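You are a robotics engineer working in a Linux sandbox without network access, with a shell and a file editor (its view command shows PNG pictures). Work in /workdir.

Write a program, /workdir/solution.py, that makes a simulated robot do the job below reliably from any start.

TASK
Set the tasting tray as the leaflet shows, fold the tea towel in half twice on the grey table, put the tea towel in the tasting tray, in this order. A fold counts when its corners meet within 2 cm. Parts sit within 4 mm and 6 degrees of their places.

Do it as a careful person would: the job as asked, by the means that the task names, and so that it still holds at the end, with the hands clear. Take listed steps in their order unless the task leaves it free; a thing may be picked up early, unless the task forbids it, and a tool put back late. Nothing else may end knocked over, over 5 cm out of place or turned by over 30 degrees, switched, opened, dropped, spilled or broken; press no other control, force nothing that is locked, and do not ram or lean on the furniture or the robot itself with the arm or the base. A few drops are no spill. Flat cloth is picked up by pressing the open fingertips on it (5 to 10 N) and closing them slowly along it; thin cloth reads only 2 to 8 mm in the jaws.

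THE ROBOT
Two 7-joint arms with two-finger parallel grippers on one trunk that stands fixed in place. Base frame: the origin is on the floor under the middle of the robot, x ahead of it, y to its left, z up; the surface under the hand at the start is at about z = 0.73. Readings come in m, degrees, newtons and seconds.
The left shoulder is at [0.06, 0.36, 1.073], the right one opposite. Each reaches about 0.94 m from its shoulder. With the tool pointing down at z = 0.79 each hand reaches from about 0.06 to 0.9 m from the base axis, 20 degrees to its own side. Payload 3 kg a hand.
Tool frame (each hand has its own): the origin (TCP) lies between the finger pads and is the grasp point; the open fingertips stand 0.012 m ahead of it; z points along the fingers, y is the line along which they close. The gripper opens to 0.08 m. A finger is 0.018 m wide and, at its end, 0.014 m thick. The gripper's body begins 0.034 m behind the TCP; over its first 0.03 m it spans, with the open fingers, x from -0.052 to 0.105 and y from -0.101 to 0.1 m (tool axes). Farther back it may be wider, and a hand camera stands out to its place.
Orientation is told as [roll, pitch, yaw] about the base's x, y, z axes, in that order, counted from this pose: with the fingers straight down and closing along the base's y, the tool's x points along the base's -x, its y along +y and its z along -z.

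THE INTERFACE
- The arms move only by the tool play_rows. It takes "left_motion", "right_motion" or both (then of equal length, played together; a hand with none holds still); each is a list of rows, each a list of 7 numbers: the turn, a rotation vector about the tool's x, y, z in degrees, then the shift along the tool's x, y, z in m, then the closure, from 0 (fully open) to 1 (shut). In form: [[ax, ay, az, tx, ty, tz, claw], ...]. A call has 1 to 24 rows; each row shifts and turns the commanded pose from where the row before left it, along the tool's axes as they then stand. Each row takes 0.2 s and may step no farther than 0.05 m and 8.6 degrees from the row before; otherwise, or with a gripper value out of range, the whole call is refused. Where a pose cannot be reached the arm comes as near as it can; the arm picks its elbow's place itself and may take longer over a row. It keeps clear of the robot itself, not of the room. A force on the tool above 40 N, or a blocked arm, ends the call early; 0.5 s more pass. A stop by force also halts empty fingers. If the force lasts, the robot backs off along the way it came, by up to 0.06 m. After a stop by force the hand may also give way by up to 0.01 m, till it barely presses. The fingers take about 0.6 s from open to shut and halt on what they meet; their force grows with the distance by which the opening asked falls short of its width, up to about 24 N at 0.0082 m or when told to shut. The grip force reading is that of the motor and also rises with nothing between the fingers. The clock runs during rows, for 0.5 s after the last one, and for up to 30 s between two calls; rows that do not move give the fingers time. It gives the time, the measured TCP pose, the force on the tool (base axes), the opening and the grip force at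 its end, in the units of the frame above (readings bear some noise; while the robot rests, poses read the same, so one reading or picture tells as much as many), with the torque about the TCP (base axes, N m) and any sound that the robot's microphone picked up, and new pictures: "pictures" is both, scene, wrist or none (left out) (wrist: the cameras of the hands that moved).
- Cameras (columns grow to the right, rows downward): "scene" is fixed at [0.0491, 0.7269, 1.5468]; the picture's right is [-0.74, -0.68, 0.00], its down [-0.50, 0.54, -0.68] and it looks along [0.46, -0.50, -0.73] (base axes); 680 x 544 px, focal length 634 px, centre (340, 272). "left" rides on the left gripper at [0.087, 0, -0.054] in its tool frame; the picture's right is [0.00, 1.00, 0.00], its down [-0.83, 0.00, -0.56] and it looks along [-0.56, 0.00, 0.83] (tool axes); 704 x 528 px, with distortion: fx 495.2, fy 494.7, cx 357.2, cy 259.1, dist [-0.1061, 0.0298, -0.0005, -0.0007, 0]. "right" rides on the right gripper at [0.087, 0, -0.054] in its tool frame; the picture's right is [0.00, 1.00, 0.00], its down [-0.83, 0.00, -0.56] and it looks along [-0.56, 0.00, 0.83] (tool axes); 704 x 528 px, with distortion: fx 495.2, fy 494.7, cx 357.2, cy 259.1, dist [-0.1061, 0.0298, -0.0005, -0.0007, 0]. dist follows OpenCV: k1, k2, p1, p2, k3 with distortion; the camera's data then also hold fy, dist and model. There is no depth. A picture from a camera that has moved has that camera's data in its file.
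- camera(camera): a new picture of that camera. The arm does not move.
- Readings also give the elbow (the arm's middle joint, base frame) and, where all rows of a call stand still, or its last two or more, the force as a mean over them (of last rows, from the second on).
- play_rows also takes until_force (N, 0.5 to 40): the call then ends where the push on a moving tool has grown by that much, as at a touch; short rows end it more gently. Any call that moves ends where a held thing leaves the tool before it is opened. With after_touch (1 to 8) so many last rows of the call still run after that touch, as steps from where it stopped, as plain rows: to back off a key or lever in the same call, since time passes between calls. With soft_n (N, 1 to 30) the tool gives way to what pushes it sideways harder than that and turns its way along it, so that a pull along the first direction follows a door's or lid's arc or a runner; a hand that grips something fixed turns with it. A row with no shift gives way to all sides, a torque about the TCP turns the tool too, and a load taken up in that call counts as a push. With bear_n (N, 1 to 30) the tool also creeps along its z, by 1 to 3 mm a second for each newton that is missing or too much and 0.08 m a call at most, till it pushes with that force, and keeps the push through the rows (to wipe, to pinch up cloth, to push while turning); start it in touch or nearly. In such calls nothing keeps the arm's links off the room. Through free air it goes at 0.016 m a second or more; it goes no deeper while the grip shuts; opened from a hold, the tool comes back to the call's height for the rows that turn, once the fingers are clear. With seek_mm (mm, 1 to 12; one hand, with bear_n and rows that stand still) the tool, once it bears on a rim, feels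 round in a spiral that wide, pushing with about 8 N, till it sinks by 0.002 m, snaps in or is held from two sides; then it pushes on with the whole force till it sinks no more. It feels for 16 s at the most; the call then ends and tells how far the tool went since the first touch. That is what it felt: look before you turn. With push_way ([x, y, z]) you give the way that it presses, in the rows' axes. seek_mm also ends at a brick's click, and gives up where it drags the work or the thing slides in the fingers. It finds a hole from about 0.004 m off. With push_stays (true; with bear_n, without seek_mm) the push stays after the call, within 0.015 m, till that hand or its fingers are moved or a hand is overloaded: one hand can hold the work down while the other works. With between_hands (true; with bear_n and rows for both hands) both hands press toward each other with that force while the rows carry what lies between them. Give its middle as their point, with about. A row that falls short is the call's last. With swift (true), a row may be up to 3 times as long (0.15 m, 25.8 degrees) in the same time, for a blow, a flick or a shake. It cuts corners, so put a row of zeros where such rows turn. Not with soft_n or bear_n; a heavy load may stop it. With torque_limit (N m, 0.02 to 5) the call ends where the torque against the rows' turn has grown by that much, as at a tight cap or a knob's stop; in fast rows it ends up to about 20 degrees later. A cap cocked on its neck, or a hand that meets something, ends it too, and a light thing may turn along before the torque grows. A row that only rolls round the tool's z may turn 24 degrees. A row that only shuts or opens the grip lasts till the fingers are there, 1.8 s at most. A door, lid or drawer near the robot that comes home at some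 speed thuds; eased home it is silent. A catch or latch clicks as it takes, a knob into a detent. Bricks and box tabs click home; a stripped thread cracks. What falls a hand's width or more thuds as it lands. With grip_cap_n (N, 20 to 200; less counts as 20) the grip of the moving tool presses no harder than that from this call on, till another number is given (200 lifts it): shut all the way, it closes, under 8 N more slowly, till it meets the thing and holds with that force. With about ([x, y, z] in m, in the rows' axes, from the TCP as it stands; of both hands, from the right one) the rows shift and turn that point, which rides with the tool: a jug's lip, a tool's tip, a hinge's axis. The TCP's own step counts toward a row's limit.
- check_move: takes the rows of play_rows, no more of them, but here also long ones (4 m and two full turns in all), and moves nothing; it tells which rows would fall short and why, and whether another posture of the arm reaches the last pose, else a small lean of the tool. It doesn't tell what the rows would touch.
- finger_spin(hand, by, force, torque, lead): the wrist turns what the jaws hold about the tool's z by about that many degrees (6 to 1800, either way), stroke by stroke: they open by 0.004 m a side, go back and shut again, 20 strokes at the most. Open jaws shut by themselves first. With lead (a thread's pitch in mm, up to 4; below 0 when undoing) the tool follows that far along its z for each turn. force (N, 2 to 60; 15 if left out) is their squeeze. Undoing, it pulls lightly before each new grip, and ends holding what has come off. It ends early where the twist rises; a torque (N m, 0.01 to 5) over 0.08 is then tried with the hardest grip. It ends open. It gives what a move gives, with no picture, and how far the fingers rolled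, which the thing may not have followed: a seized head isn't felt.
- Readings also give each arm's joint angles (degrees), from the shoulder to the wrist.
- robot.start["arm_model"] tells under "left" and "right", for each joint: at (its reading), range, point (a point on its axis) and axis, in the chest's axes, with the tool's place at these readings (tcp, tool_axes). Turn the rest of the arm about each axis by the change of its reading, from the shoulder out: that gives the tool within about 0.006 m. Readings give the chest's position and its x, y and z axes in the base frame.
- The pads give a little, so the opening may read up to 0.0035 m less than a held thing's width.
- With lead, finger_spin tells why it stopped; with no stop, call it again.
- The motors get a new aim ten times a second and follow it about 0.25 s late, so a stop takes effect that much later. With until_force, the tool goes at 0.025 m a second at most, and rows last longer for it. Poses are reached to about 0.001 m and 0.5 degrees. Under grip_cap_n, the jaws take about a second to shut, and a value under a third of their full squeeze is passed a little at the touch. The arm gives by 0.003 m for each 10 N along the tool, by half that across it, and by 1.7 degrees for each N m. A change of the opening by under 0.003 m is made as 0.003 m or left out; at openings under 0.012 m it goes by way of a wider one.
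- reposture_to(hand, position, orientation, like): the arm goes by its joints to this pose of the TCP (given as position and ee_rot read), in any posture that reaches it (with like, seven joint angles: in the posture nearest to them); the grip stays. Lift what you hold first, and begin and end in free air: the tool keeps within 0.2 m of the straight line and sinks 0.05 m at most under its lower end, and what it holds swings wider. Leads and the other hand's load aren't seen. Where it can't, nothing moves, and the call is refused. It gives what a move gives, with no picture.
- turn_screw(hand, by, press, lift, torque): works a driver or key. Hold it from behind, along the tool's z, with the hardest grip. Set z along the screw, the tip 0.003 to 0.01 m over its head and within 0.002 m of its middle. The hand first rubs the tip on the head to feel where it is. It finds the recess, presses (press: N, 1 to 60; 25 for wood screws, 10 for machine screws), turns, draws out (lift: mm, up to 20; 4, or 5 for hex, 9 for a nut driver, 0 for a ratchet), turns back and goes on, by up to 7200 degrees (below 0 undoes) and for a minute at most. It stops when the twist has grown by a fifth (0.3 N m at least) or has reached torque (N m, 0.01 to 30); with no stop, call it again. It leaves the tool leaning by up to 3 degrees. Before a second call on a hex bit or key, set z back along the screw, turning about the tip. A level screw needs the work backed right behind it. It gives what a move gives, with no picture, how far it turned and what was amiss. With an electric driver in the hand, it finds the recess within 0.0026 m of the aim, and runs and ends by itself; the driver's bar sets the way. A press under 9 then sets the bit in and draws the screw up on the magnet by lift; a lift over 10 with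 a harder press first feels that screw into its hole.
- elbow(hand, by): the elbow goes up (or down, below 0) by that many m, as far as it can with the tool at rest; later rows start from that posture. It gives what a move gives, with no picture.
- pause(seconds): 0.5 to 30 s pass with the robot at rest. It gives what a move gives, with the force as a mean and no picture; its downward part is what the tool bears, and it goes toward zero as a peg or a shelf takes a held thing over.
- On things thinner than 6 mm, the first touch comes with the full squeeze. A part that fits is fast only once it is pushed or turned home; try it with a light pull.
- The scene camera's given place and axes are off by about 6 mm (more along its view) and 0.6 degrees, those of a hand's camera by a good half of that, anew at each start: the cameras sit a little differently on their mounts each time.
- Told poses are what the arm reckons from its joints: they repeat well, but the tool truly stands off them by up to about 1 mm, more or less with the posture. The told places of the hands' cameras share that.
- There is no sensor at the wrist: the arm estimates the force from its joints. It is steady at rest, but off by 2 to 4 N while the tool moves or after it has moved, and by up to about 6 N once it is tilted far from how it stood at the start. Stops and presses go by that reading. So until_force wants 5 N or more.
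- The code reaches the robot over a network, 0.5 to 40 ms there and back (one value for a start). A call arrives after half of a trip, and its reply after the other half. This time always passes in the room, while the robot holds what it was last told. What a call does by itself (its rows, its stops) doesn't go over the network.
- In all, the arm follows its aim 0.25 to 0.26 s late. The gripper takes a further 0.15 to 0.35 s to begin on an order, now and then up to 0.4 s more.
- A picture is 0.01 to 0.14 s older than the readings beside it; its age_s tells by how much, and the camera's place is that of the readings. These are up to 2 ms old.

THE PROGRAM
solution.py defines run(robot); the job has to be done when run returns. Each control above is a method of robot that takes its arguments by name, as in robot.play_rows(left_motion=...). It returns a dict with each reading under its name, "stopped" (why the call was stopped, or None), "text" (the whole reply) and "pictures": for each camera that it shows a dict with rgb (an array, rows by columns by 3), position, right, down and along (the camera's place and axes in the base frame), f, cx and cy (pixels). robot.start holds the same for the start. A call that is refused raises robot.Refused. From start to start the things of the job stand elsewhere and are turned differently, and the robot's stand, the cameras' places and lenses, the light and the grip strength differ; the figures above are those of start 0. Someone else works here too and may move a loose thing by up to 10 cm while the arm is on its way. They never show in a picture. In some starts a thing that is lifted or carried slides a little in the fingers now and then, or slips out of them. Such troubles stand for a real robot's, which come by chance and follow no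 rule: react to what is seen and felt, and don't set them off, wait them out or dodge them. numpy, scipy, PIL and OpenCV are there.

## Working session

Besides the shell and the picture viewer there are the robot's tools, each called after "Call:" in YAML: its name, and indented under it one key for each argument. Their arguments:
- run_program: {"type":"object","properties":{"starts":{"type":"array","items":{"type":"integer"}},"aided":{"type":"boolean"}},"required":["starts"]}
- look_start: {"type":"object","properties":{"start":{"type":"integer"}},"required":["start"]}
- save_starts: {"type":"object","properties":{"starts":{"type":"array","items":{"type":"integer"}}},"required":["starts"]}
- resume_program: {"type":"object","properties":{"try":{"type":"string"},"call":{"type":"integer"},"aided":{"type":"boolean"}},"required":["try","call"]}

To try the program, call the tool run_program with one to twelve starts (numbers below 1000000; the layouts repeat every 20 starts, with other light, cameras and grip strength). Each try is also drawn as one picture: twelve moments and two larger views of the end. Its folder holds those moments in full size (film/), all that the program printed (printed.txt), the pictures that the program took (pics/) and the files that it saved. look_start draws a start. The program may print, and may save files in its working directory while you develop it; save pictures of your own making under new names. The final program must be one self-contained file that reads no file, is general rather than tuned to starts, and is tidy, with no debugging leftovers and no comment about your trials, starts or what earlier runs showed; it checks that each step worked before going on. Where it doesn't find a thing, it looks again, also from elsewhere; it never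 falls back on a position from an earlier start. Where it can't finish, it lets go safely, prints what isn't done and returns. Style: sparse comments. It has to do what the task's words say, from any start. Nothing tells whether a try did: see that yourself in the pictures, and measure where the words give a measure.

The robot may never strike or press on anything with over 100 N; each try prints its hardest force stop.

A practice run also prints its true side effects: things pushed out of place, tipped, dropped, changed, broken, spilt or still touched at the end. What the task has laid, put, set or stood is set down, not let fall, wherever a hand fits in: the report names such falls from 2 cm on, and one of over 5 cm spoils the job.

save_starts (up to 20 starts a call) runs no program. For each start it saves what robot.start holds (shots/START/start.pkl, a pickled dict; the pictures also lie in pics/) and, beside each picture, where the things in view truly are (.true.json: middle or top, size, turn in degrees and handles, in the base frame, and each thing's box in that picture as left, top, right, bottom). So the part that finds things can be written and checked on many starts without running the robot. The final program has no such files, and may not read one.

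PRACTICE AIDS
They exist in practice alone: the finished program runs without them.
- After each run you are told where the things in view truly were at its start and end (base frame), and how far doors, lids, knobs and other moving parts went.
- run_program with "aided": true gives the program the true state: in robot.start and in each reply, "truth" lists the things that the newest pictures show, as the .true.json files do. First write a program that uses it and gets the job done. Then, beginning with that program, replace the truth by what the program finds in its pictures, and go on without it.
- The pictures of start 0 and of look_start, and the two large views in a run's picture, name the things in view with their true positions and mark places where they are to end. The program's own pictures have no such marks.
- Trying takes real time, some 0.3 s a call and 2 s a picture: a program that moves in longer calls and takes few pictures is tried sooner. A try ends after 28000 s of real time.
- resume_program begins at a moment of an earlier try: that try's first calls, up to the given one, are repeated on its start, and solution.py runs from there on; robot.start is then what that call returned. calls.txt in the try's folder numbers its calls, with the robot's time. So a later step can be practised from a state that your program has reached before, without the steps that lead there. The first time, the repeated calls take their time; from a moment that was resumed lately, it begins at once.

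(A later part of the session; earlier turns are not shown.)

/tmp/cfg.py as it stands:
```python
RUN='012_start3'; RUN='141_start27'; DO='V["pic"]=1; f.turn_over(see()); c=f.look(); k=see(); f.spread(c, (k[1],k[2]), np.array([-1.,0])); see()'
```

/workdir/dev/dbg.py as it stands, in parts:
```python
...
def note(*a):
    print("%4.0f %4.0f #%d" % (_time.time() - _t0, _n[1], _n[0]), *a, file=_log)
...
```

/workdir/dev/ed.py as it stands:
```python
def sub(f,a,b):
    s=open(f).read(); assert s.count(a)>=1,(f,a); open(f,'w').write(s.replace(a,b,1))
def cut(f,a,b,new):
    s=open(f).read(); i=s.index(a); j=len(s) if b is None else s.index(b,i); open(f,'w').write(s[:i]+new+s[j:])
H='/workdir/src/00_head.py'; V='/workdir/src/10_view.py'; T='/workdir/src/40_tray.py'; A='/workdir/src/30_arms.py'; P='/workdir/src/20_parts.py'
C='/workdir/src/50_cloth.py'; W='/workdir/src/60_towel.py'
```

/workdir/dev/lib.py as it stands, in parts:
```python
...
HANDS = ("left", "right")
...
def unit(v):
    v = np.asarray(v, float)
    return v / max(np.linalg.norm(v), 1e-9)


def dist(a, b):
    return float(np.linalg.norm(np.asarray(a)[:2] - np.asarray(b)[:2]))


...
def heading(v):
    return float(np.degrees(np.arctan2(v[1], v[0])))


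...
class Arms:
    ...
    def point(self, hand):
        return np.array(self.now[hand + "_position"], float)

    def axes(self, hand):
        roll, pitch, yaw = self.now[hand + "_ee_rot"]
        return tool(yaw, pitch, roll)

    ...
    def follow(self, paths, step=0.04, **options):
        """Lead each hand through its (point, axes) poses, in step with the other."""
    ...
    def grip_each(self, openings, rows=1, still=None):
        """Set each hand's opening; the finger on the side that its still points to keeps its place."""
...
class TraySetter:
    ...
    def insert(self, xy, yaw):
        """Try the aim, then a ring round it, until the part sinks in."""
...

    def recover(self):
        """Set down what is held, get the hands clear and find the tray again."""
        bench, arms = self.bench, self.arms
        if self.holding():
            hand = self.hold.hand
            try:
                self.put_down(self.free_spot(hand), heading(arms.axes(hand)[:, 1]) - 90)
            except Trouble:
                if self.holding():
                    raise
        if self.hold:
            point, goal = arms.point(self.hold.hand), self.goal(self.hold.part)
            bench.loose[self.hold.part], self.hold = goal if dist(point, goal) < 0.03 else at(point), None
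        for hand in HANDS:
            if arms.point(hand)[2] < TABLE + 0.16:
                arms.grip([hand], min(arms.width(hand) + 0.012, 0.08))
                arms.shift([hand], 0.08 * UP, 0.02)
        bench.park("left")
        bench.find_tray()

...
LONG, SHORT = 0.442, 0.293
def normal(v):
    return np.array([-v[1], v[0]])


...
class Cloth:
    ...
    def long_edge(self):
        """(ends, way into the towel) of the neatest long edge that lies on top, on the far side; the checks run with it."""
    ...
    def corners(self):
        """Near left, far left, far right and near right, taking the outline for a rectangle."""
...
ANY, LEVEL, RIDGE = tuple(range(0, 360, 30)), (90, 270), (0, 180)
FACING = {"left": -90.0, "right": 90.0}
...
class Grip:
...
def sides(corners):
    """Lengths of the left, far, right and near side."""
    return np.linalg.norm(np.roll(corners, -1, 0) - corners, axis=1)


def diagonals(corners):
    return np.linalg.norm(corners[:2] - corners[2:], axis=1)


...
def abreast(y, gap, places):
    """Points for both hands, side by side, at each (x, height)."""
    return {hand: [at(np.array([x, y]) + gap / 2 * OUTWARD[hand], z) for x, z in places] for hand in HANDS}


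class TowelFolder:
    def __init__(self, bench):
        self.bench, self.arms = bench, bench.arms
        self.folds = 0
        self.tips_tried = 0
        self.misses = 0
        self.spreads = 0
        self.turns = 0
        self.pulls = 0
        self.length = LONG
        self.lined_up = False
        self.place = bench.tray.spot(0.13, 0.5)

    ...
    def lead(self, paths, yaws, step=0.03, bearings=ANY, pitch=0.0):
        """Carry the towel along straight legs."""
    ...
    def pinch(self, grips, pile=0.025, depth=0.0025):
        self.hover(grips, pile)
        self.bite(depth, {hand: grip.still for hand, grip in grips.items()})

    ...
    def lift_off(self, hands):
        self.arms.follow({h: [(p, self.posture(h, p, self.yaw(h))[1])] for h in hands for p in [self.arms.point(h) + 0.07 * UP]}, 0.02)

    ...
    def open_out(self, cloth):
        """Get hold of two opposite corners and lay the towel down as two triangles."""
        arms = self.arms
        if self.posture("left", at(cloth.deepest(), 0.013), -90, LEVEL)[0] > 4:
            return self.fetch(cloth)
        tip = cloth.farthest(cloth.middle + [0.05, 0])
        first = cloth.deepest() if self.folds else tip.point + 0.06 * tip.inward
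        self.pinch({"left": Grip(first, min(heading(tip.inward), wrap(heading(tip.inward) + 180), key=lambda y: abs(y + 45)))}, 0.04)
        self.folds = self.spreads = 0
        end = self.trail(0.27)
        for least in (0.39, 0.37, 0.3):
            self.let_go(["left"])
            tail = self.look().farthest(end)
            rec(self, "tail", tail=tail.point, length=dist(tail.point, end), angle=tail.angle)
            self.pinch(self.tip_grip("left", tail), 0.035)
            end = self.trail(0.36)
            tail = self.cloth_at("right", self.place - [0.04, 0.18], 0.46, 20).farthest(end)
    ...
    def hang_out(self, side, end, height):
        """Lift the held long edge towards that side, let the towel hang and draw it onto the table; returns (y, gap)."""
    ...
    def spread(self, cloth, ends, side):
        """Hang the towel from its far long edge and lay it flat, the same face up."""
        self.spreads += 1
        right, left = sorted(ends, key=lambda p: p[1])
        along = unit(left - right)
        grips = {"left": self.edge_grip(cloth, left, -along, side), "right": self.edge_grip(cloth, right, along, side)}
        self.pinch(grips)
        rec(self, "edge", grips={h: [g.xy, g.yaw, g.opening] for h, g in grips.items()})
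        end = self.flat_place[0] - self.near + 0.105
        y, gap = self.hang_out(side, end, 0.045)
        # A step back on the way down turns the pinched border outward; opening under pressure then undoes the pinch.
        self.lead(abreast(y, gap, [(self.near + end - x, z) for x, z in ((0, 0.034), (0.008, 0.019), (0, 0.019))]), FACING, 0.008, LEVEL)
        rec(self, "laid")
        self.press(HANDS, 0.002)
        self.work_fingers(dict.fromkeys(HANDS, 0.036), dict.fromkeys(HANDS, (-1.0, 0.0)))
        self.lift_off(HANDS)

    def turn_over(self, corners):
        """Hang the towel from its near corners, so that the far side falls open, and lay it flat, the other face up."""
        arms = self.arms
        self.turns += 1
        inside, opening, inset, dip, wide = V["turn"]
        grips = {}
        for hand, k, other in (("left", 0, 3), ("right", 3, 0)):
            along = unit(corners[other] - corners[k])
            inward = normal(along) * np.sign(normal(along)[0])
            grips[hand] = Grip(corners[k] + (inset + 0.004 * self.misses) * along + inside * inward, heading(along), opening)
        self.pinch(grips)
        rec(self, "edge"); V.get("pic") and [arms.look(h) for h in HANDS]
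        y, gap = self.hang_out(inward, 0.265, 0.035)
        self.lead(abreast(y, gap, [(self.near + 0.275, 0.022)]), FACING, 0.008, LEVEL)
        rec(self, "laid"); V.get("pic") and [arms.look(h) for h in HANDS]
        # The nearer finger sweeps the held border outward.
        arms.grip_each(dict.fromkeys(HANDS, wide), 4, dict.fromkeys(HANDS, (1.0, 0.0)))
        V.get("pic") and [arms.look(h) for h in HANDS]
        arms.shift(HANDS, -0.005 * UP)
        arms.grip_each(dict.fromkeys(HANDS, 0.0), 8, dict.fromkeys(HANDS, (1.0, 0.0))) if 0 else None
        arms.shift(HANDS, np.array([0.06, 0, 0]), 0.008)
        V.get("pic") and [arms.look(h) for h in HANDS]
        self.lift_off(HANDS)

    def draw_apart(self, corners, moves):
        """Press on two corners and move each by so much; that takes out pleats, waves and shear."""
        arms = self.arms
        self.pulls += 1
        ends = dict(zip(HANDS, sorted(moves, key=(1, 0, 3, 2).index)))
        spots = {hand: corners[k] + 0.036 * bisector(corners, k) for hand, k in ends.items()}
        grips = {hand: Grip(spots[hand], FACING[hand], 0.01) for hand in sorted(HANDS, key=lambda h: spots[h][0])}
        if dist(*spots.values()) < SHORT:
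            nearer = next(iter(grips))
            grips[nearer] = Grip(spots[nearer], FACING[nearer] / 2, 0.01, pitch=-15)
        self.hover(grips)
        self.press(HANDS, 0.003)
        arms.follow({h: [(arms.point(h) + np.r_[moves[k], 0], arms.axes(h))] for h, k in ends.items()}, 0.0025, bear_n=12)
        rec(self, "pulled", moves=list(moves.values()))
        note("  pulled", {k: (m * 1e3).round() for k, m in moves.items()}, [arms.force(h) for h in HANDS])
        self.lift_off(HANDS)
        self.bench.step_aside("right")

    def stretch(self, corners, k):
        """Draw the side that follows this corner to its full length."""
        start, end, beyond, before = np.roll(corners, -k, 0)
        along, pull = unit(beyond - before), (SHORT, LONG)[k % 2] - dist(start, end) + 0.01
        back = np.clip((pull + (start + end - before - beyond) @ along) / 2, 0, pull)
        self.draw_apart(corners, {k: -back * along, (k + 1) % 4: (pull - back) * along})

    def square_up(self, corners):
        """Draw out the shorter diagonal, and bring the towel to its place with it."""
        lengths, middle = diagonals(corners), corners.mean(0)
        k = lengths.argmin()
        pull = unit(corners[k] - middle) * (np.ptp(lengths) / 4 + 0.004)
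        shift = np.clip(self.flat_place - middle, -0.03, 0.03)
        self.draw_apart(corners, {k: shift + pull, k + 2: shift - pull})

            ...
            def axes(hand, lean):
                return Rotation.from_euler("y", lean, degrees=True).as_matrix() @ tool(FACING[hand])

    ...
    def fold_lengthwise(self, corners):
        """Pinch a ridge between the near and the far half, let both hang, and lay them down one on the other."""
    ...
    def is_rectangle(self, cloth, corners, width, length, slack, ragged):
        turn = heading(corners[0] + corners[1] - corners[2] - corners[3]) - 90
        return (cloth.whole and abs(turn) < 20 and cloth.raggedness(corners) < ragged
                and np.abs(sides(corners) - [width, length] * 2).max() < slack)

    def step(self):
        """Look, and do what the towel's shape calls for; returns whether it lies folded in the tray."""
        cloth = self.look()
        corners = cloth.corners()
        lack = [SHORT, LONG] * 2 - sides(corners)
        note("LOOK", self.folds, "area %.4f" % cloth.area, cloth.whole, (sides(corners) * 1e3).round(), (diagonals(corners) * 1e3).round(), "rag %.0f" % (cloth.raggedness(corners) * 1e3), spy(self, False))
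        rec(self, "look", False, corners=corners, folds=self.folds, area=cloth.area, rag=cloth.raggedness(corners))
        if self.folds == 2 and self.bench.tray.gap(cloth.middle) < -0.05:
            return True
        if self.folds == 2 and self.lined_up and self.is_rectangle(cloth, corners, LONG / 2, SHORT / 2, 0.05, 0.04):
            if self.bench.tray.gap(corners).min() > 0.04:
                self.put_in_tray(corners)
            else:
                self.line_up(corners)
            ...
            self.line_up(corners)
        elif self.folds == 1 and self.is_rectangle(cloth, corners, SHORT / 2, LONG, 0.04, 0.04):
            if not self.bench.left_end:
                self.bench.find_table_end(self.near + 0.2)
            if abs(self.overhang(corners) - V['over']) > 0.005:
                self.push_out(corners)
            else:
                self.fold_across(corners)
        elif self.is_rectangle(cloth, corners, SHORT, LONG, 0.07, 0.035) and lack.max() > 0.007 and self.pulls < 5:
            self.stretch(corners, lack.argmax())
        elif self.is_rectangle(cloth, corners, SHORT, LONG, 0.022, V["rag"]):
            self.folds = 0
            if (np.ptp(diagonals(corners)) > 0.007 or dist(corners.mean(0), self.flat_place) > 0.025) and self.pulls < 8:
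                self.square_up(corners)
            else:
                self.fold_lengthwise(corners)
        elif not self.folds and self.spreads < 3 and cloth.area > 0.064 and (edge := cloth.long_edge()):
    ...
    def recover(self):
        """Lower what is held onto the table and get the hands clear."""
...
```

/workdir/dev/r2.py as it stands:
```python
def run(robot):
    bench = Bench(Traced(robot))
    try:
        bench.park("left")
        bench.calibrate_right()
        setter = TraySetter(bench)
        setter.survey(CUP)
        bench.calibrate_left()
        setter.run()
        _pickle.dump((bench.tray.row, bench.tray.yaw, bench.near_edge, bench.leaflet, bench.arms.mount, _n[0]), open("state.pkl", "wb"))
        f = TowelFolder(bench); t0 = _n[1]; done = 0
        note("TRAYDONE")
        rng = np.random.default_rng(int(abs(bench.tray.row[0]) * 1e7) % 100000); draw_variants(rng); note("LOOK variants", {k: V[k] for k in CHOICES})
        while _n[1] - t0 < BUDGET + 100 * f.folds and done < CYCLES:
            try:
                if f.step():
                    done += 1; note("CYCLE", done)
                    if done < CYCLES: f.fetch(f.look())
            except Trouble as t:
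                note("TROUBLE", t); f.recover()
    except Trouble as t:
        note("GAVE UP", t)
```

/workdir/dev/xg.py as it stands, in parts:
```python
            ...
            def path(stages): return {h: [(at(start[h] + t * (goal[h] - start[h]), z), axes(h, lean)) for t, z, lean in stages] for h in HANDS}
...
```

```bash
cd /workdir; cat > /tmp/e.py <<'EOF'
import sys; sys.path.insert(0,'dev')
from ed import *
cut(W, '''    def turn_over(self, corners):''', '''    def draw_apart(''', '''    def turn_over(self, corners):
        """Hang the towel from its near corners, so that the far side falls open, and lay it flat, the other face up."""
        arms, grips = self.arms, {}
        for hand, k, other in (("left", 0, 3), ("right", 3, 0)):
            along = unit(corners[other] - corners[k])
            inward = normal(along) * np.sign(normal(along)[0])
            inside = max(0.015, self.near + 0.015 - corners[k][0]) + 0.003 * self.misses
            grips[hand] = Grip(corners[k] + (0.013 + 0.004 * self.misses) * along + inside * inward, heading(along))
        self.pinch(grips)
        self.turns, self.turned = self.turns + 1, True
        y, gap = self.hang_out(inward, 0.265, 0.035)
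        self.lead(abreast(y, gap, [(self.near + 0.275, 0.022)]), FACING, 0.008, LEVEL)
        # The nearer finger sweeps the held border outward.
        arms.grip_each(dict.fromkeys(HANDS, 0.025), 4, dict.fromkeys(HANDS, (1.0, 0.0)))
        arms.follow({h: [(arms.point(h) + [x, 0, -0.005], arms.axes(h)) for x in (0, 0.06)] for h in HANDS}, 0.008)
        self.lift_off(HANDS)

''')
sub(W, "        self.spreads += 1\n", "        self.spreads, self.turned = self.spreads + 1, False\n")
sub(W, "        self.turns = 0\n", "        self.turns = 0\n        self.turned = False\n")
sub(W, "self.folds = self.spreads = 0", "self.folds = self.spreads = self.turns = 0")
cut(W, '''        elif self.is_rectangle(cloth, corners, SHORT, LONG, 0.07, 0.035) and lack.max()''', '''    def recover(''', '''        else:
            self.flatten(cloth, corners)
        return False

''')
sub(W, '''    def step(self):
''', '''    def flatten(self, cloth, corners):
        """Every corner is pressed flat by a spread, so spread, turn over and spread again before folding."""
        lack = [SHORT, LONG] * 2 - sides(corners)
        neat = self.is_rectangle(cloth, corners, SHORT, LONG, 0.025, 0.025)
        if neat and self.turns and self.turned:
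            self.spread(cloth, corners[1:3], normal(unit(corners[1] - corners[2])))
        elif neat and self.turns:
            self.folds = 0
            if lack.max() > 0.007 and self.pulls < 3:
                self.stretch(corners, lack.argmax())
            elif (np.ptp(diagonals(corners)) > 0.007 or dist(corners.mean(0), self.flat_place) > 0.025) and self.pulls < 6:
                self.square_up(corners)
            else:
                self.fold_lengthwise(corners)
        elif (self.spreads and self.turns < 5 and cloth.whole and cloth.area > 0.09
              and abs(lack[3]) < 0.07 and abs(heading(corners[0] - corners[3]) - 90) < 25):
            self.folds = 0
            self.turn_over(corners)
        elif not self.folds and self.spreads < 3 and cloth.area > 0.064 and (edge := cloth.long_edge()):
            self.spread(cloth, *edge)
        else:
            self.open_out(cloth)

    def step(self):
''')
sub(W, '''        lack = [SHORT, LONG] * 2 - sides(corners)
        note("LOOK"''', '''        note("LOOK"''')
sub(W, '''note("LOOK", self.folds, "area''', '''note("LOOK", self.folds, "s%dt%d" % (self.spreads, self.turns), "area''')
EOF
python3 /tmp/e.py; cp -r src bak/src_144; echo 'BUDGET=620; CYCLES=1; CHOICES={}' > /tmp/cfg.py; ./mk dev/dbg.py dev/r2.py /tmp/cfg.py
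```

```text
(no output)
```

Call:
run_program:
  starts: [25,28,30,32,34,51]
  aided: true

```text
start 25: the program ran to its end; ended at 828 s after 511 calls; force stops 3, the hardest at 40 N; side effects: none; picture: runs/144_start25/film.png
truly, at the start (base frame, m): tasting cup middle [0.544, -0.117, 0.763], turned 162.0 degrees; infuser basket middle [0.645, 0.027, 0.757], turned 85.0 degrees; cup lid middle [0.736, -0.146, 0.743], turned 114.0 degrees; sand timer middle [0.498, 0.098, 0.772], turned -171.0 degrees; leaf caddy middle [0.758, -0.036, 0.753], turned 37.0 degrees; caddy lid middle [0.561, 0.041, 0.742], turned -172.0 degrees; tea towel middle [0.628, 0.234, 0.75], its own corners [[0.499, 0.234, 0.733], [0.585, 0.181, 0.731], [0.769, 0.285, 0.756], [0.747, 0.312, 0.731]], 22% lying open; grey table top [0.73, 0.015, 0.73], turned -90.0 degrees; tasting tray top [0.693, -0.315, 0.736], turned -90.0 degrees; tasting tray middle [0.645, -0.315, 0.744], turned -90.0 degrees; tasting tray leaflet middle [0.924, 0.03, 0.863], turned -90.0 degrees
truly, at the end (base frame, m): tasting cup middle [0.509, -0.249, 0.769], turned 162.0 degrees; infuser basket middle [0.508, -0.249, 0.787], turned 87.0 degrees; cup lid middle [0.509, -0.25, 0.821], turned 84.0 degrees; sand timer middle [0.508, -0.324, 0.778], turned 109.0 degrees; leaf caddy middle [0.508, -0.386, 0.759], turned 87.0 degrees; caddy lid middle [0.508, -0.387, 0.787], turned -102.0 degrees; tea towel middle [0.682, -0.313, 0.744], its own corners [[0.573, -0.253, 0.743], [0.579, -0.253, 0.753], [0.572, -0.243, 0.743], [0.574, -0.26, 0.739]], 25% lying open; grey table top [0.73, 0.015, 0.73], turned -90.0 degrees; tasting tray top [0.693, -0.315, 0.736], turned -90.0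 degrees; tasting tray middle [0.645, -0.315, 0.744], turned -90.0 degrees; tasting tray leaflet middle [0.924, 0.03, 0.863], turned -90.0 degrees

start 28: the program ran to its end; ended at 295 s after 193 calls; force stops 0; side effects: none; picture: runs/144_start28/film.png
truly, at the start (base frame, m): tasting cup middle [0.475, -0.013, 0.763], turned -158.0 degrees; infuser basket middle [0.378, -0.099, 0.757], turned -120.0 degrees; cup lid middle [0.641, -0.126, 0.743], turned -157.0 degrees; sand timer middle [0.583, 0.016, 0.772], turned -177.0 degrees; leaf caddy middle [0.575, -0.042, 0.753], turned 117.0 degrees; caddy lid middle [0.665, 0.022, 0.742], turned -8.0 degrees; tea towel middle [0.55, 0.226, 0.751], its own corners [[0.424, 0.183, 0.732], [0.522, 0.165, 0.731], [0.648, 0.326, 0.731], [0.603, 0.317, 0.731]], 20% lying open; grey table top [0.68, 0.015, 0.73], turned -90.0 degrees; tasting tray top [0.643, -0.315, 0.736], turned -90.0 degrees; tasting tray middle [0.595, -0.315, 0.744], turned -90.0 degrees; tasting tray leaflet middle [0.874, 0.015, 0.863], turned -90.0 degrees
truly, at the end (base frame, m): tasting cup middle [0.459, -0.249, 0.769], turned -158.0 degrees; infuser basket middle [0.485, -0.013, 0.756], turned -163.0 degrees; cup lid middle [0.641, -0.126, 0.743], turned -157.0 degrees; sand timer middle [0.583, 0.016, 0.772], turned -177.0 degrees; leaf caddy middle [0.575, -0.042, 0.753], turned 117.0 degrees; caddy lid middle [0.665, 0.022, 0.742], turned -8.0 degrees; tea towel middle [0.55, 0.226, 0.751], its own corners [[0.424, 0.183, 0.732], [0.522, 0.165, 0.731], [0.648, 0.326, 0.731], [0.603, 0.317, 0.731]], 20% lying open; grey table top [0.68, 0.015, 0.73], turned -90.0 degrees; tasting tray top [0.643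, -0.315, 0.736], turned -90.0 degrees; tasting tray middle [0.595, -0.315, 0.744], turned -90.0 degrees

start 30: the program ran to its end; ended at 795 s after 487 calls; force stops 1, the hardest at 40 N; side effects: none; picture: runs/144_start30/film.png
truly, at the start (base frame, m): tasting cup middle [0.517, -0.201, 0.763], turned 97.0 degrees; infuser basket middle [0.658, -0.103, 0.757], turned 104.0 degrees; cup lid middle [0.678, -0.198, 0.743], turned -150.0 degrees; sand timer middle [0.733, -0.061, 0.772], turned 48.0 degrees; leaf caddy middle [0.437, 0.041, 0.753], turned 37.0 degrees; caddy lid middle [0.521, -0.041, 0.742], turned -85.0 degrees; tea towel middle [0.586, 0.219, 0.749], its own corners [[0.465, 0.155, 0.731], [0.557, 0.153, 0.731], [0.699, 0.324, 0.731], [0.644, 0.186, 0.731]], 20% lying open; grey table top [0.68, -0.035, 0.73], turned -90.0 degrees; tasting tray top [0.643, -0.365, 0.736], turned -90.0 degrees; tasting tray middle [0.595, -0.365, 0.744], turned -90.0 degrees; tasting tray leaflet middle [0.874, -0.035, 0.863], turned -90.0 degrees
truly, at the end (base frame, m): tasting cup middle [0.459, -0.299, 0.769], turned 102.0 degrees; infuser basket middle [0.46, -0.299, 0.787], turned 114.0 degrees; cup lid middle [0.461, -0.299, 0.821], turned -150.0 degrees; sand timer middle [0.459, -0.373, 0.778], turned -32.0 degrees; leaf caddy middle [0.458, -0.437, 0.759], turned -13.0 degrees; caddy lid middle [0.458, -0.437, 0.787], turned -14.0 degrees; tea towel middle [0.637, -0.36, 0.744], its own corners [[0.527, -0.29, 0.737], [0.531, -0.301, 0.741], [0.527, -0.296, 0.744], [0.535, -0.304, 0.752]], 24% lying open; grey table top [0.68, -0.035, 0.73], turned -90.0 degrees; tasting tray top [0.643, -0.365, 0.736],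 turned -90.0 degrees; tasting tray middle [0.595, -0.365, 0.744], turned -90.0 degrees; tasting tray leaflet middle [0.874, -0.035, 0.863], turned -90.0 degrees

start 32: the program ran to its end; ended at 968 s after 588 calls; force stops 1, the hardest at 40 N; side effects: none; picture: runs/144_start32/film.png
truly, at the start (base frame, m): tasting cup middle [0.56, -0.063, 0.763], turned 4.0 degrees; infuser basket middle [0.726, -0.108, 0.757], turned 77.0 degrees; cup lid middle [0.746, 0.052, 0.743], turned -139.0 degrees; sand timer middle [0.615, -0.176, 0.772], turned -178.0 degrees; leaf caddy middle [0.598, 0.076, 0.753], turned -98.0 degrees; caddy lid middle [0.661, -0.005, 0.742], turned -135.0 degrees; tea towel middle [0.651, 0.269, 0.752], its own corners [[0.529, 0.294, 0.732], [0.607, 0.228, 0.731], [0.789, 0.316, 0.731], [0.696, 0.26, 0.745]], 19% lying open; grey table top [0.73, 0.015, 0.73], turned -90.0 degrees; tasting tray top [0.693, -0.315, 0.736], turned -90.0 degrees; tasting tray middle [0.645, -0.315, 0.744], turned -90.0 degrees
truly, at the end (base frame, m): tasting cup middle [0.508, -0.249, 0.769], turned 14.0 degrees; infuser basket middle [0.509, -0.25, 0.787], turned 77.0 degrees; cup lid middle [0.51, -0.251, 0.821], turned -148.0 degrees; sand timer middle [0.509, -0.322, 0.778], turned 102.0 degrees; leaf caddy middle [0.509, -0.387, 0.759], turned -129.0 degrees; caddy lid middle [0.509, -0.388, 0.787], turned -58.0 degrees; tea towel middle [0.687, -0.315, 0.744], its own corners [[0.584, -0.257, 0.738], [0.59, -0.243, 0.741], [0.573, -0.259, 0.746], [0.578, -0.257, 0.745]], 24% lying open; grey table top [0.73, 0.015, 0.73], turned -90.0 degrees; tasting tray top [0.693, -0.315, 0.736], turned -90.0 degrees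; tasting tray middle [0.645, -0.315, 0.744], turned -90.0 degrees

start 34: the program ran to its end; ended at 698 s after 457 calls; force stops 2, the hardest at 40 N; side effects: none; picture: runs/144_start34/film.png
truly, at the start (base frame, m): tasting cup middle [0.709, -0.282, 0.763], turned 54.0 degrees; infuser basket middle [0.587, -0.263, 0.757], turned -38.0 degrees; cup lid middle [0.404, -0.162, 0.743], turned 170.0 degrees; sand timer middle [0.666, -0.077, 0.772], turned 179.0 degrees; leaf caddy middle [0.633, -0.156, 0.753], turned -10.0 degrees; caddy lid middle [0.547, -0.182, 0.742], turned 72.0 degrees; tea towel middle [0.591, 0.152, 0.748], its own corners [[0.467, 0.139, 0.732], [0.549, 0.105, 0.731], [0.717, 0.232, 0.731], [0.628, 0.174, 0.763]], 20% lying open; grey table top [0.68, -0.135, 0.73], turned -90.0 degrees; tasting tray top [0.643, -0.465, 0.736], turned -90.0 degrees; tasting tray middle [0.595, -0.465, 0.744], turned -90.0 degrees; tasting tray leaflet middle [0.882, -0.124, 0.863], turned -90.0 degrees
truly, at the end (base frame, m): cup lid middle [0.458, -0.398, 0.821], turned 170.0 degrees; sand timer middle [0.458, -0.472, 0.778], turned 99.0 degrees; leaf caddy middle [0.458, -0.537, 0.759], turned -59.0 degrees; caddy lid middle [0.458, -0.538, 0.787], turned 166.0 degrees; tea towel middle [0.633, -0.456, 0.745], its own corners [[0.545, -0.371, 0.737], [0.545, -0.378, 0.74], [0.55, -0.373, 0.74], [0.55, -0.383, 0.749]], 22% lying open; grey table top [0.68, -0.135, 0.73], turned -90.0 degrees; tasting tray top [0.643, -0.465, 0.736], turned -90.0 degrees; tasting tray middle [0.595, -0.465, 0.744], turned -90.0 degrees; tasting tray leaflet middle [0.882, -0.124, 0.863], turned -90.0 degrees

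start 51: the program ran to its end; ended at 829 s after 497 calls; force stops 1, the hardest at 40 N; side effects: none; picture: runs/144_start51/film.png
truly, at the start (base frame, m): tasting cup middle [0.281, -0.102, 0.763], turned -152.0 degrees; infuser basket middle [0.488, -0.138, 0.757], turned 121.0 degrees; cup lid middle [0.531, 0.077, 0.743], turned -125.0 degrees; sand timer middle [0.563, -0.105, 0.772], turned -10.0 degrees; leaf caddy middle [0.389, -0.101, 0.753], turned -117.0 degrees; caddy lid middle [0.45, -0.015, 0.742], turned 41.0 degrees; tea towel middle [0.442, 0.195, 0.749], its own corners [[0.313, 0.163, 0.731], [0.407, 0.144, 0.731], [0.556, 0.293, 0.731], [0.484, 0.207, 0.755]], 19% lying open; grey table top [0.53, 0.015, 0.73], turned -90.0 degrees; tasting tray top [0.493, -0.315, 0.736], turned -90.0 degrees; tasting tray middle [0.445, -0.315, 0.744], turned -90.0 degrees; tasting tray leaflet middle [0.72, 0.02, 0.863], turned -91.0 degrees
truly, at the end (base frame, m): tasting cup middle [0.308, -0.249, 0.769], turned -152.0 degrees; cup lid middle [0.309, -0.248, 0.821], turned -124.0 degrees; sand timer middle [0.308, -0.323, 0.778], turned -60.0 degrees; leaf caddy middle [0.307, -0.387, 0.759], turned -156.0 degrees; tea towel middle [0.368, 0.171, 0.737], its own corners [[0.343, 0.367, 0.762], [0.483, 0.28, 0.742], [0.337, -0.072, 0.744], [0.48, 0.029, 0.737]], 44% lying open; grey table top [0.53, 0.015, 0.73], turned -90.0 degrees; tasting tray middle [0.445, -0.315, 0.744], turned -90.0 degrees; tasting tray leaflet middle [0.72, 0.02, 0.863], turned -91.0 degrees
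```

```bash
cd /workdir; ./lg 144 'LOOK|TROUBLE|GAVE|CYCLE' | cut -c1-170
```

```text
== runs/144_start25
 223 #193 LOOK variants {}
 233 #197 LOOK 0 s0t0 0.0293 [290  94 258  64] [259 308] rag 55 T[[499,234,3],[585,181,1],[769,285,26],[747,312,1]] S276/275
 338 #249 LOOK 0 s0t0 0.0737 [ 50 441 261 475] [439 503] rag 59 T[[457,-90,1],[682,42,1],[488,440,5],[631,286,1]] S531/531
 448 #302 LOOK 0 s0t0 0.0683 [  4 418 295 514] [421 513] rag 62 T[[463,406,1],[654,232,4],[467,-87,13],[690,53,3]] S493/493
 497 #332 LOOK 0 s1t0 0.1179 [258 398 289 442] [513 488] rag 32 T[[695,356,8],[455,355,1],[446,-89,10],[736,-72,2]] S511/511
 547 #357 LOOK 0 s1t1 0.1272 [295 426 283 445] [522 523] rag 9 T[[425,362,4],[714,358,13],[734,-67,1],[439,-84,1]] S529/529
 598 #387 LOOK 0 s2t1 0.1255 [293 420 276 444] [506 528] rag 20 T[[445,370,4],[734,354,7],[703,-86,1],[436,-76,1]] S524/524
 624 #401 LOOK 0 s2t1 0.1252 [288 444 282 441] [528 525] rag 9 T[[451,362,4],[735,347,6],[719,-95,1],[439,-81,1]] S530/530
 648 #415 LOOK 0 s2t1 0.1273 [288 445 298 440] [534 527] rag 9 T[[451,362,4],[735,347,6],[726,-93,1],[435,-82,1]] S532/532
 672 #429 LOOK 0 s2t1 0.1292 [293 448 297 439] [532 533] rag 6 T[[449,363,4],[738,352,7],[724,-92,1],[432,-80,1]] S532/532
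 714 #452 LOOK 1 s2t1 0.0657 [146 449 146 445] [472 468] rag 6 T[[475,431,9],[474,430,1],[476,-15,5],[479,-14,6]] S446/446
 731 #462 LOOK 1 s2t1 0.0655 [145 446 148 445] [472 465] rag 5 T[[475,562,3],[474,559,-7],[475,115,5],[478,116,6]] S447/447
 743 #468 TROUBLE the towel was not carried through (None)
 752 #474 LOOK 1 s2t1 0.0657 [145 448 147 445] [472 467] rag 6 T[[475,562,3],[474,559,-7],[475,115,5],[478,116,6]] S447/447
 774 #485 LOOK 2 s2t1 0.0344 [152 225 155 220] [273 268] rag 5 T[[466,114,10],[468,118,17],[475,115,5],[478,116,6]] S15/12
 799 #496 LOOK 2 s2t1 0.0347 [220 153 225 156] [269 273] rag 4 T[[567,5,11],[570,3,18],[567,-4,5],[568,-6,6]] S15/11
 828 #511 LOOK 2 s2t1 0.0336 [219 154 200 159] [265 258] rag 6 T[[573,-253,13],[579,-253,23],[572,-243,13],[574,-260,9]] S18/17
 828 #511 CYCLE 1
1
== runs/144_start28
8
== runs/144_start30
 236 #200 LOOK variants {}
 241 #203 LOOK 0 s0t0 0.0263 [262 135 252 190] [239 353] rag 54 T[[465,155,1],[557,153,1],[699,324,1],[644,186,1]] S289/289
 390 #277 LOOK 0 s0t0 0.0435 [ 24 430 103 461] [433 463] rag 75 T[[374,294,1],[406,161,1],[430,-121,11],[444,-64,15]] S419/419
 499 #330 LOOK 0 s0t0 0.0728 [216 256 282 510] [440 431] rag 47 T[[400,-134,2],[635,8,1],[402,329,21],[581,255,1]] S463/463
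 554 #360 LOOK 0 s1t0 0.1086 [223 422 288 439] [497 502] rag 26 T[[398,-96,1],[685,-124,1],[718,280,20],[495,332,1]] S494/494
 608 #385 LOOK 0 s1t1 0.1291 [297 440 290 445] [533 529] rag 8 T[[676,-129,14],[392,-140,6],[371,304,5],[661,307,14]] S530/530
 657 #415 LOOK 0 s2t1 0.1291 [296 441 293 446] [534 531] rag 10 T[[681,-128,4],[389,-126,7],[390,319,6],[681,309,8]] S533/533
 696 #438 LOOK 1 s2t1 0.0654 [144 446 144 448] [471 468] rag 8 T[[421,-63,1],[425,-58,11],[427,385,11],[425,384,1]] S448/448
 713 #448 LOOK 1 s2t1 0.0648 [145 445 145 447] [470 468] rag 7 T[[416,63,1],[420,69,11],[425,513,6],[423,510,-3]] S450/450
 736 #459 LOOK 2 s2t1 0.0343 [154 222 157 222] [271 271] rag 6 T[[415,64,1],[419,68,5],[411,65,6],[412,69,18]] S18/9
 765 #472 LOOK 2 s2t1 0.0339 [223 153 226 154] [271 273] rag 6 T[[527,-45,1],[530,-50,5],[529,-41,6],[533,-43,18]] S18/9
 795 #487 LOOK 2 s2t1 0.0326 [223 152 190 155] [261 252] rag 18 T[[527,-290,7],[531,-301,11],[527,-296,14],[535,-304,22]] S22/16
 795 #487 CYCLE 1
1
== runs/144_start32
 215 #195 LOOK variants {}
 221 #198 LOOK 0 s0t0 0.0251 [271  88 265  56] [268 286] rag 46 T[[529,294,2],[607,228,1],[789,316,1],[696,260,15]] S261/261
 325 #250 LOOK 0 s0t0 0.0356 [ 54 450  86 499] [467 491] rag 45 T[[476,-86,10],[516,39,9],[461,412,4],[571,185,2]] S498/498
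 433 #302 LOOK 0 s0t0 0.0682 [250 230 261 500] [408 441] rag 46 T[[432,427,1],[645,300,12],[436,-71,8],[632,89,1]] S498/498
 531 #352 LOOK 0 s0t0 0.0318 [ 33 502   5 509] [509 503] rag 95 T[[446,427,23],[526,204,9],[454,-76,15],[539,58,1]] S503/503
 634 #405 LOOK 0 s0t0 0.0687 [261 248 216 522] [418 440] rag 36 T[[448,-71,3],[586,60,1],[407,430,1],[626,284,15]] S503/503
 689 #435 LOOK 0 s1t0 0.1204 [288 440 249 444] [520 514] rag 13 T[[715,-73,1],[481,-66,11],[447,369,4],[732,356,12]] S517/517
 737 #460 LOOK 0 s1t1 0.1296 [293 434 290 444] [521 533] rag 9 T[[438,-84,7],[729,-65,2],[721,362,6],[430,354,1]] S528/528
 785 #490 LOOK 0 s2t1 0.1292 [291 435 290 445] [521 534] rag 9 T[[446,-87,7],[737,-77,1],[738,355,1],[448,354,1]] S530/530
 810 #504 LOOK 0 s2t1 0.1303 [295 443 290 446] [531 533] rag 7 T[[444,-80,7],[734,-77,1],[734,363,1],[441,361,1]] S530/529
 855 #527 LOOK 1 s2t1 0.0661 [146 447 146 447] [470 470] rag 5 T[[482,-10,12],[477,-9,7],[477,432,1],[482,429,3]] S442/442
 871 #537 LOOK 1 s2t1 0.0648 [147 440 146 438] [461 464] rag 7 T[[482,119,12],[477,120,8],[476,557,-13],[482,555,-9]] S439/438
 882 #543 TROUBLE the towel was not carried through (None)
 891 #549 LOOK 1 s2t1 0.0650 [148 440 146 439] [462 465] rag 7 T[[482,119,12],[477,120,8],[476,557,-13],[482,555,-9]] S439/438
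 912 #560 LOOK 2 s2t1 0.0343 [154 227 150 227] [276 271] rag 9 T[[480,117,2],[476,119,1],[475,110,11],[476,114,9]] S13/9
 938 #571 LOOK 2 s2t1 0.0348 [226 155 231 151] [272 278] rag 8 T[[579,-11,2],[580,-6,1],[572,-6,11],[575,-6,9]] S13/9
 968 #588 LOOK 2 s2t1 0.0317 [221 154 208 160] [270 262] rag 29 T[[584,-257,8],[590,-243,11],[573,-259,16],[578,-257,15]] S24/23
 968 #588 CYCLE 1
1
== runs/144_start34
 271 #231 LOOK variants {}
 276 #234 LOOK 0 s0t0 0.0265 [291  77 274  56] [273 307] rag 54 T[[467,139,2],[549,105,1],[717,232,1],[628,174,33]] S267/267
 386 #287 LOOK 0 s0t0 0.0666 [287 223 233 527] [427 429] rag 48 T[[419,-167,11],[572,-28,1],[382,338,19],[612,186,12]] S506/506
 440 #318 LOOK 0 s1t0 0.1174 [247 397 292 444] [495 502] rag 31 T[[393,-193,12],[682,-185,1],[695,244,1],[446,245,1]] S531/531
 488 #343 LOOK 0 s1t1 0.1308 [295 440 294 448] [537 528] rag 7 T[[671,-183,1],[377,-185,5],[374,260,5],[665,250,14]] S533/533
 537 #373 LOOK 0 s2t1 0.1305 [296 442 293 448] [538 529] rag 9 T[[685,-183,1],[392,-182,4],[392,263,5],[685,251,6]] S534/534
 561 #387 LOOK 0 s2t1 0.1323 [296 448 296 448] [538 537] rag 7 T[[683,-191,1],[388,-188,4],[391,258,5],[686,251,7]] S536/536
 605 #410 LOOK 1 s2t1 0.0662 [147 452 145 453] [478 472] rag 6 T[[424,-162,2],[427,-159,7],[430,284,13],[427,283,2]] S446/446
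 621 #420 LOOK 1 s2t1 0.0656 [144 449 147 452] [477 470] rag 7 T[[422,-39,2],[426,-35,7],[429,410,9],[426,408,-1]] S449/449
 642 #431 LOOK 2 s2t1 0.0344 [154 226 159 220] [273 273] rag 6 T[[422,-39,1],[425,-36,5],[417,-34,7],[418,-32,18]] S19/8
 669 #442 LOOK 2 s2t1 0.0364 [233 158 234 162] [282 284] rag 9 T[[518,-148,1],[521,-151,4],[523,-142,6],[526,-143,18]] S19/9
 698 #457 LOOK 2 s2t1 0.0297 [197 160 202 153] [258 250] rag 15 T[[545,-371,7],[545,-378,10],[550,-373,10],[550,-383,19]] S18/13
 698 #457 CYCLE 1
2
== runs/144_start51
 201 #184 LOOK variants {}
 206 #187 LOOK 0 s0t0 0.0246 [289  93 257  42] [263 297] rag 50 T[[313,163,1],[407,144,1],[556,293,1],[484,207,25]] S276/276
 313 #238 LOOK 0 s0t0 0.0718 [303 422  13 511] [513 429] rag 33 T[[349,-77,2],[481,76,1],[325,371,10],[557,277,1]] S449/449
 418 #290 LOOK 0 s0t0 0.0351 [ 11 490 108 429] [491 429] rag 34 T[[394,-106,14],[299,-43,6],[329,378,3],[334,154,2]] S488/488
 514 #343 LOOK 0 s0t0 0.0733 [258 392  82 478] [488 427] rag 38 T[[328,371,33],[552,268,5],[396,-89,1],[479,6,6]] S466/465
 627 #394 LOOK 0 s0t0 0.0614 [264 238 182 479] [426 380] rag 45 T[[344,412,32],[513,294,7],[353,-70,13],[481,45,11]] S482/482
 729 #447 LOOK 0 s0t0 0.0483 [ 16 492  22 501] [494 500] rag 151 T[[324,-82,15],[479,88,1],[353,405,20],[392,158,2]] S488/488
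0
```

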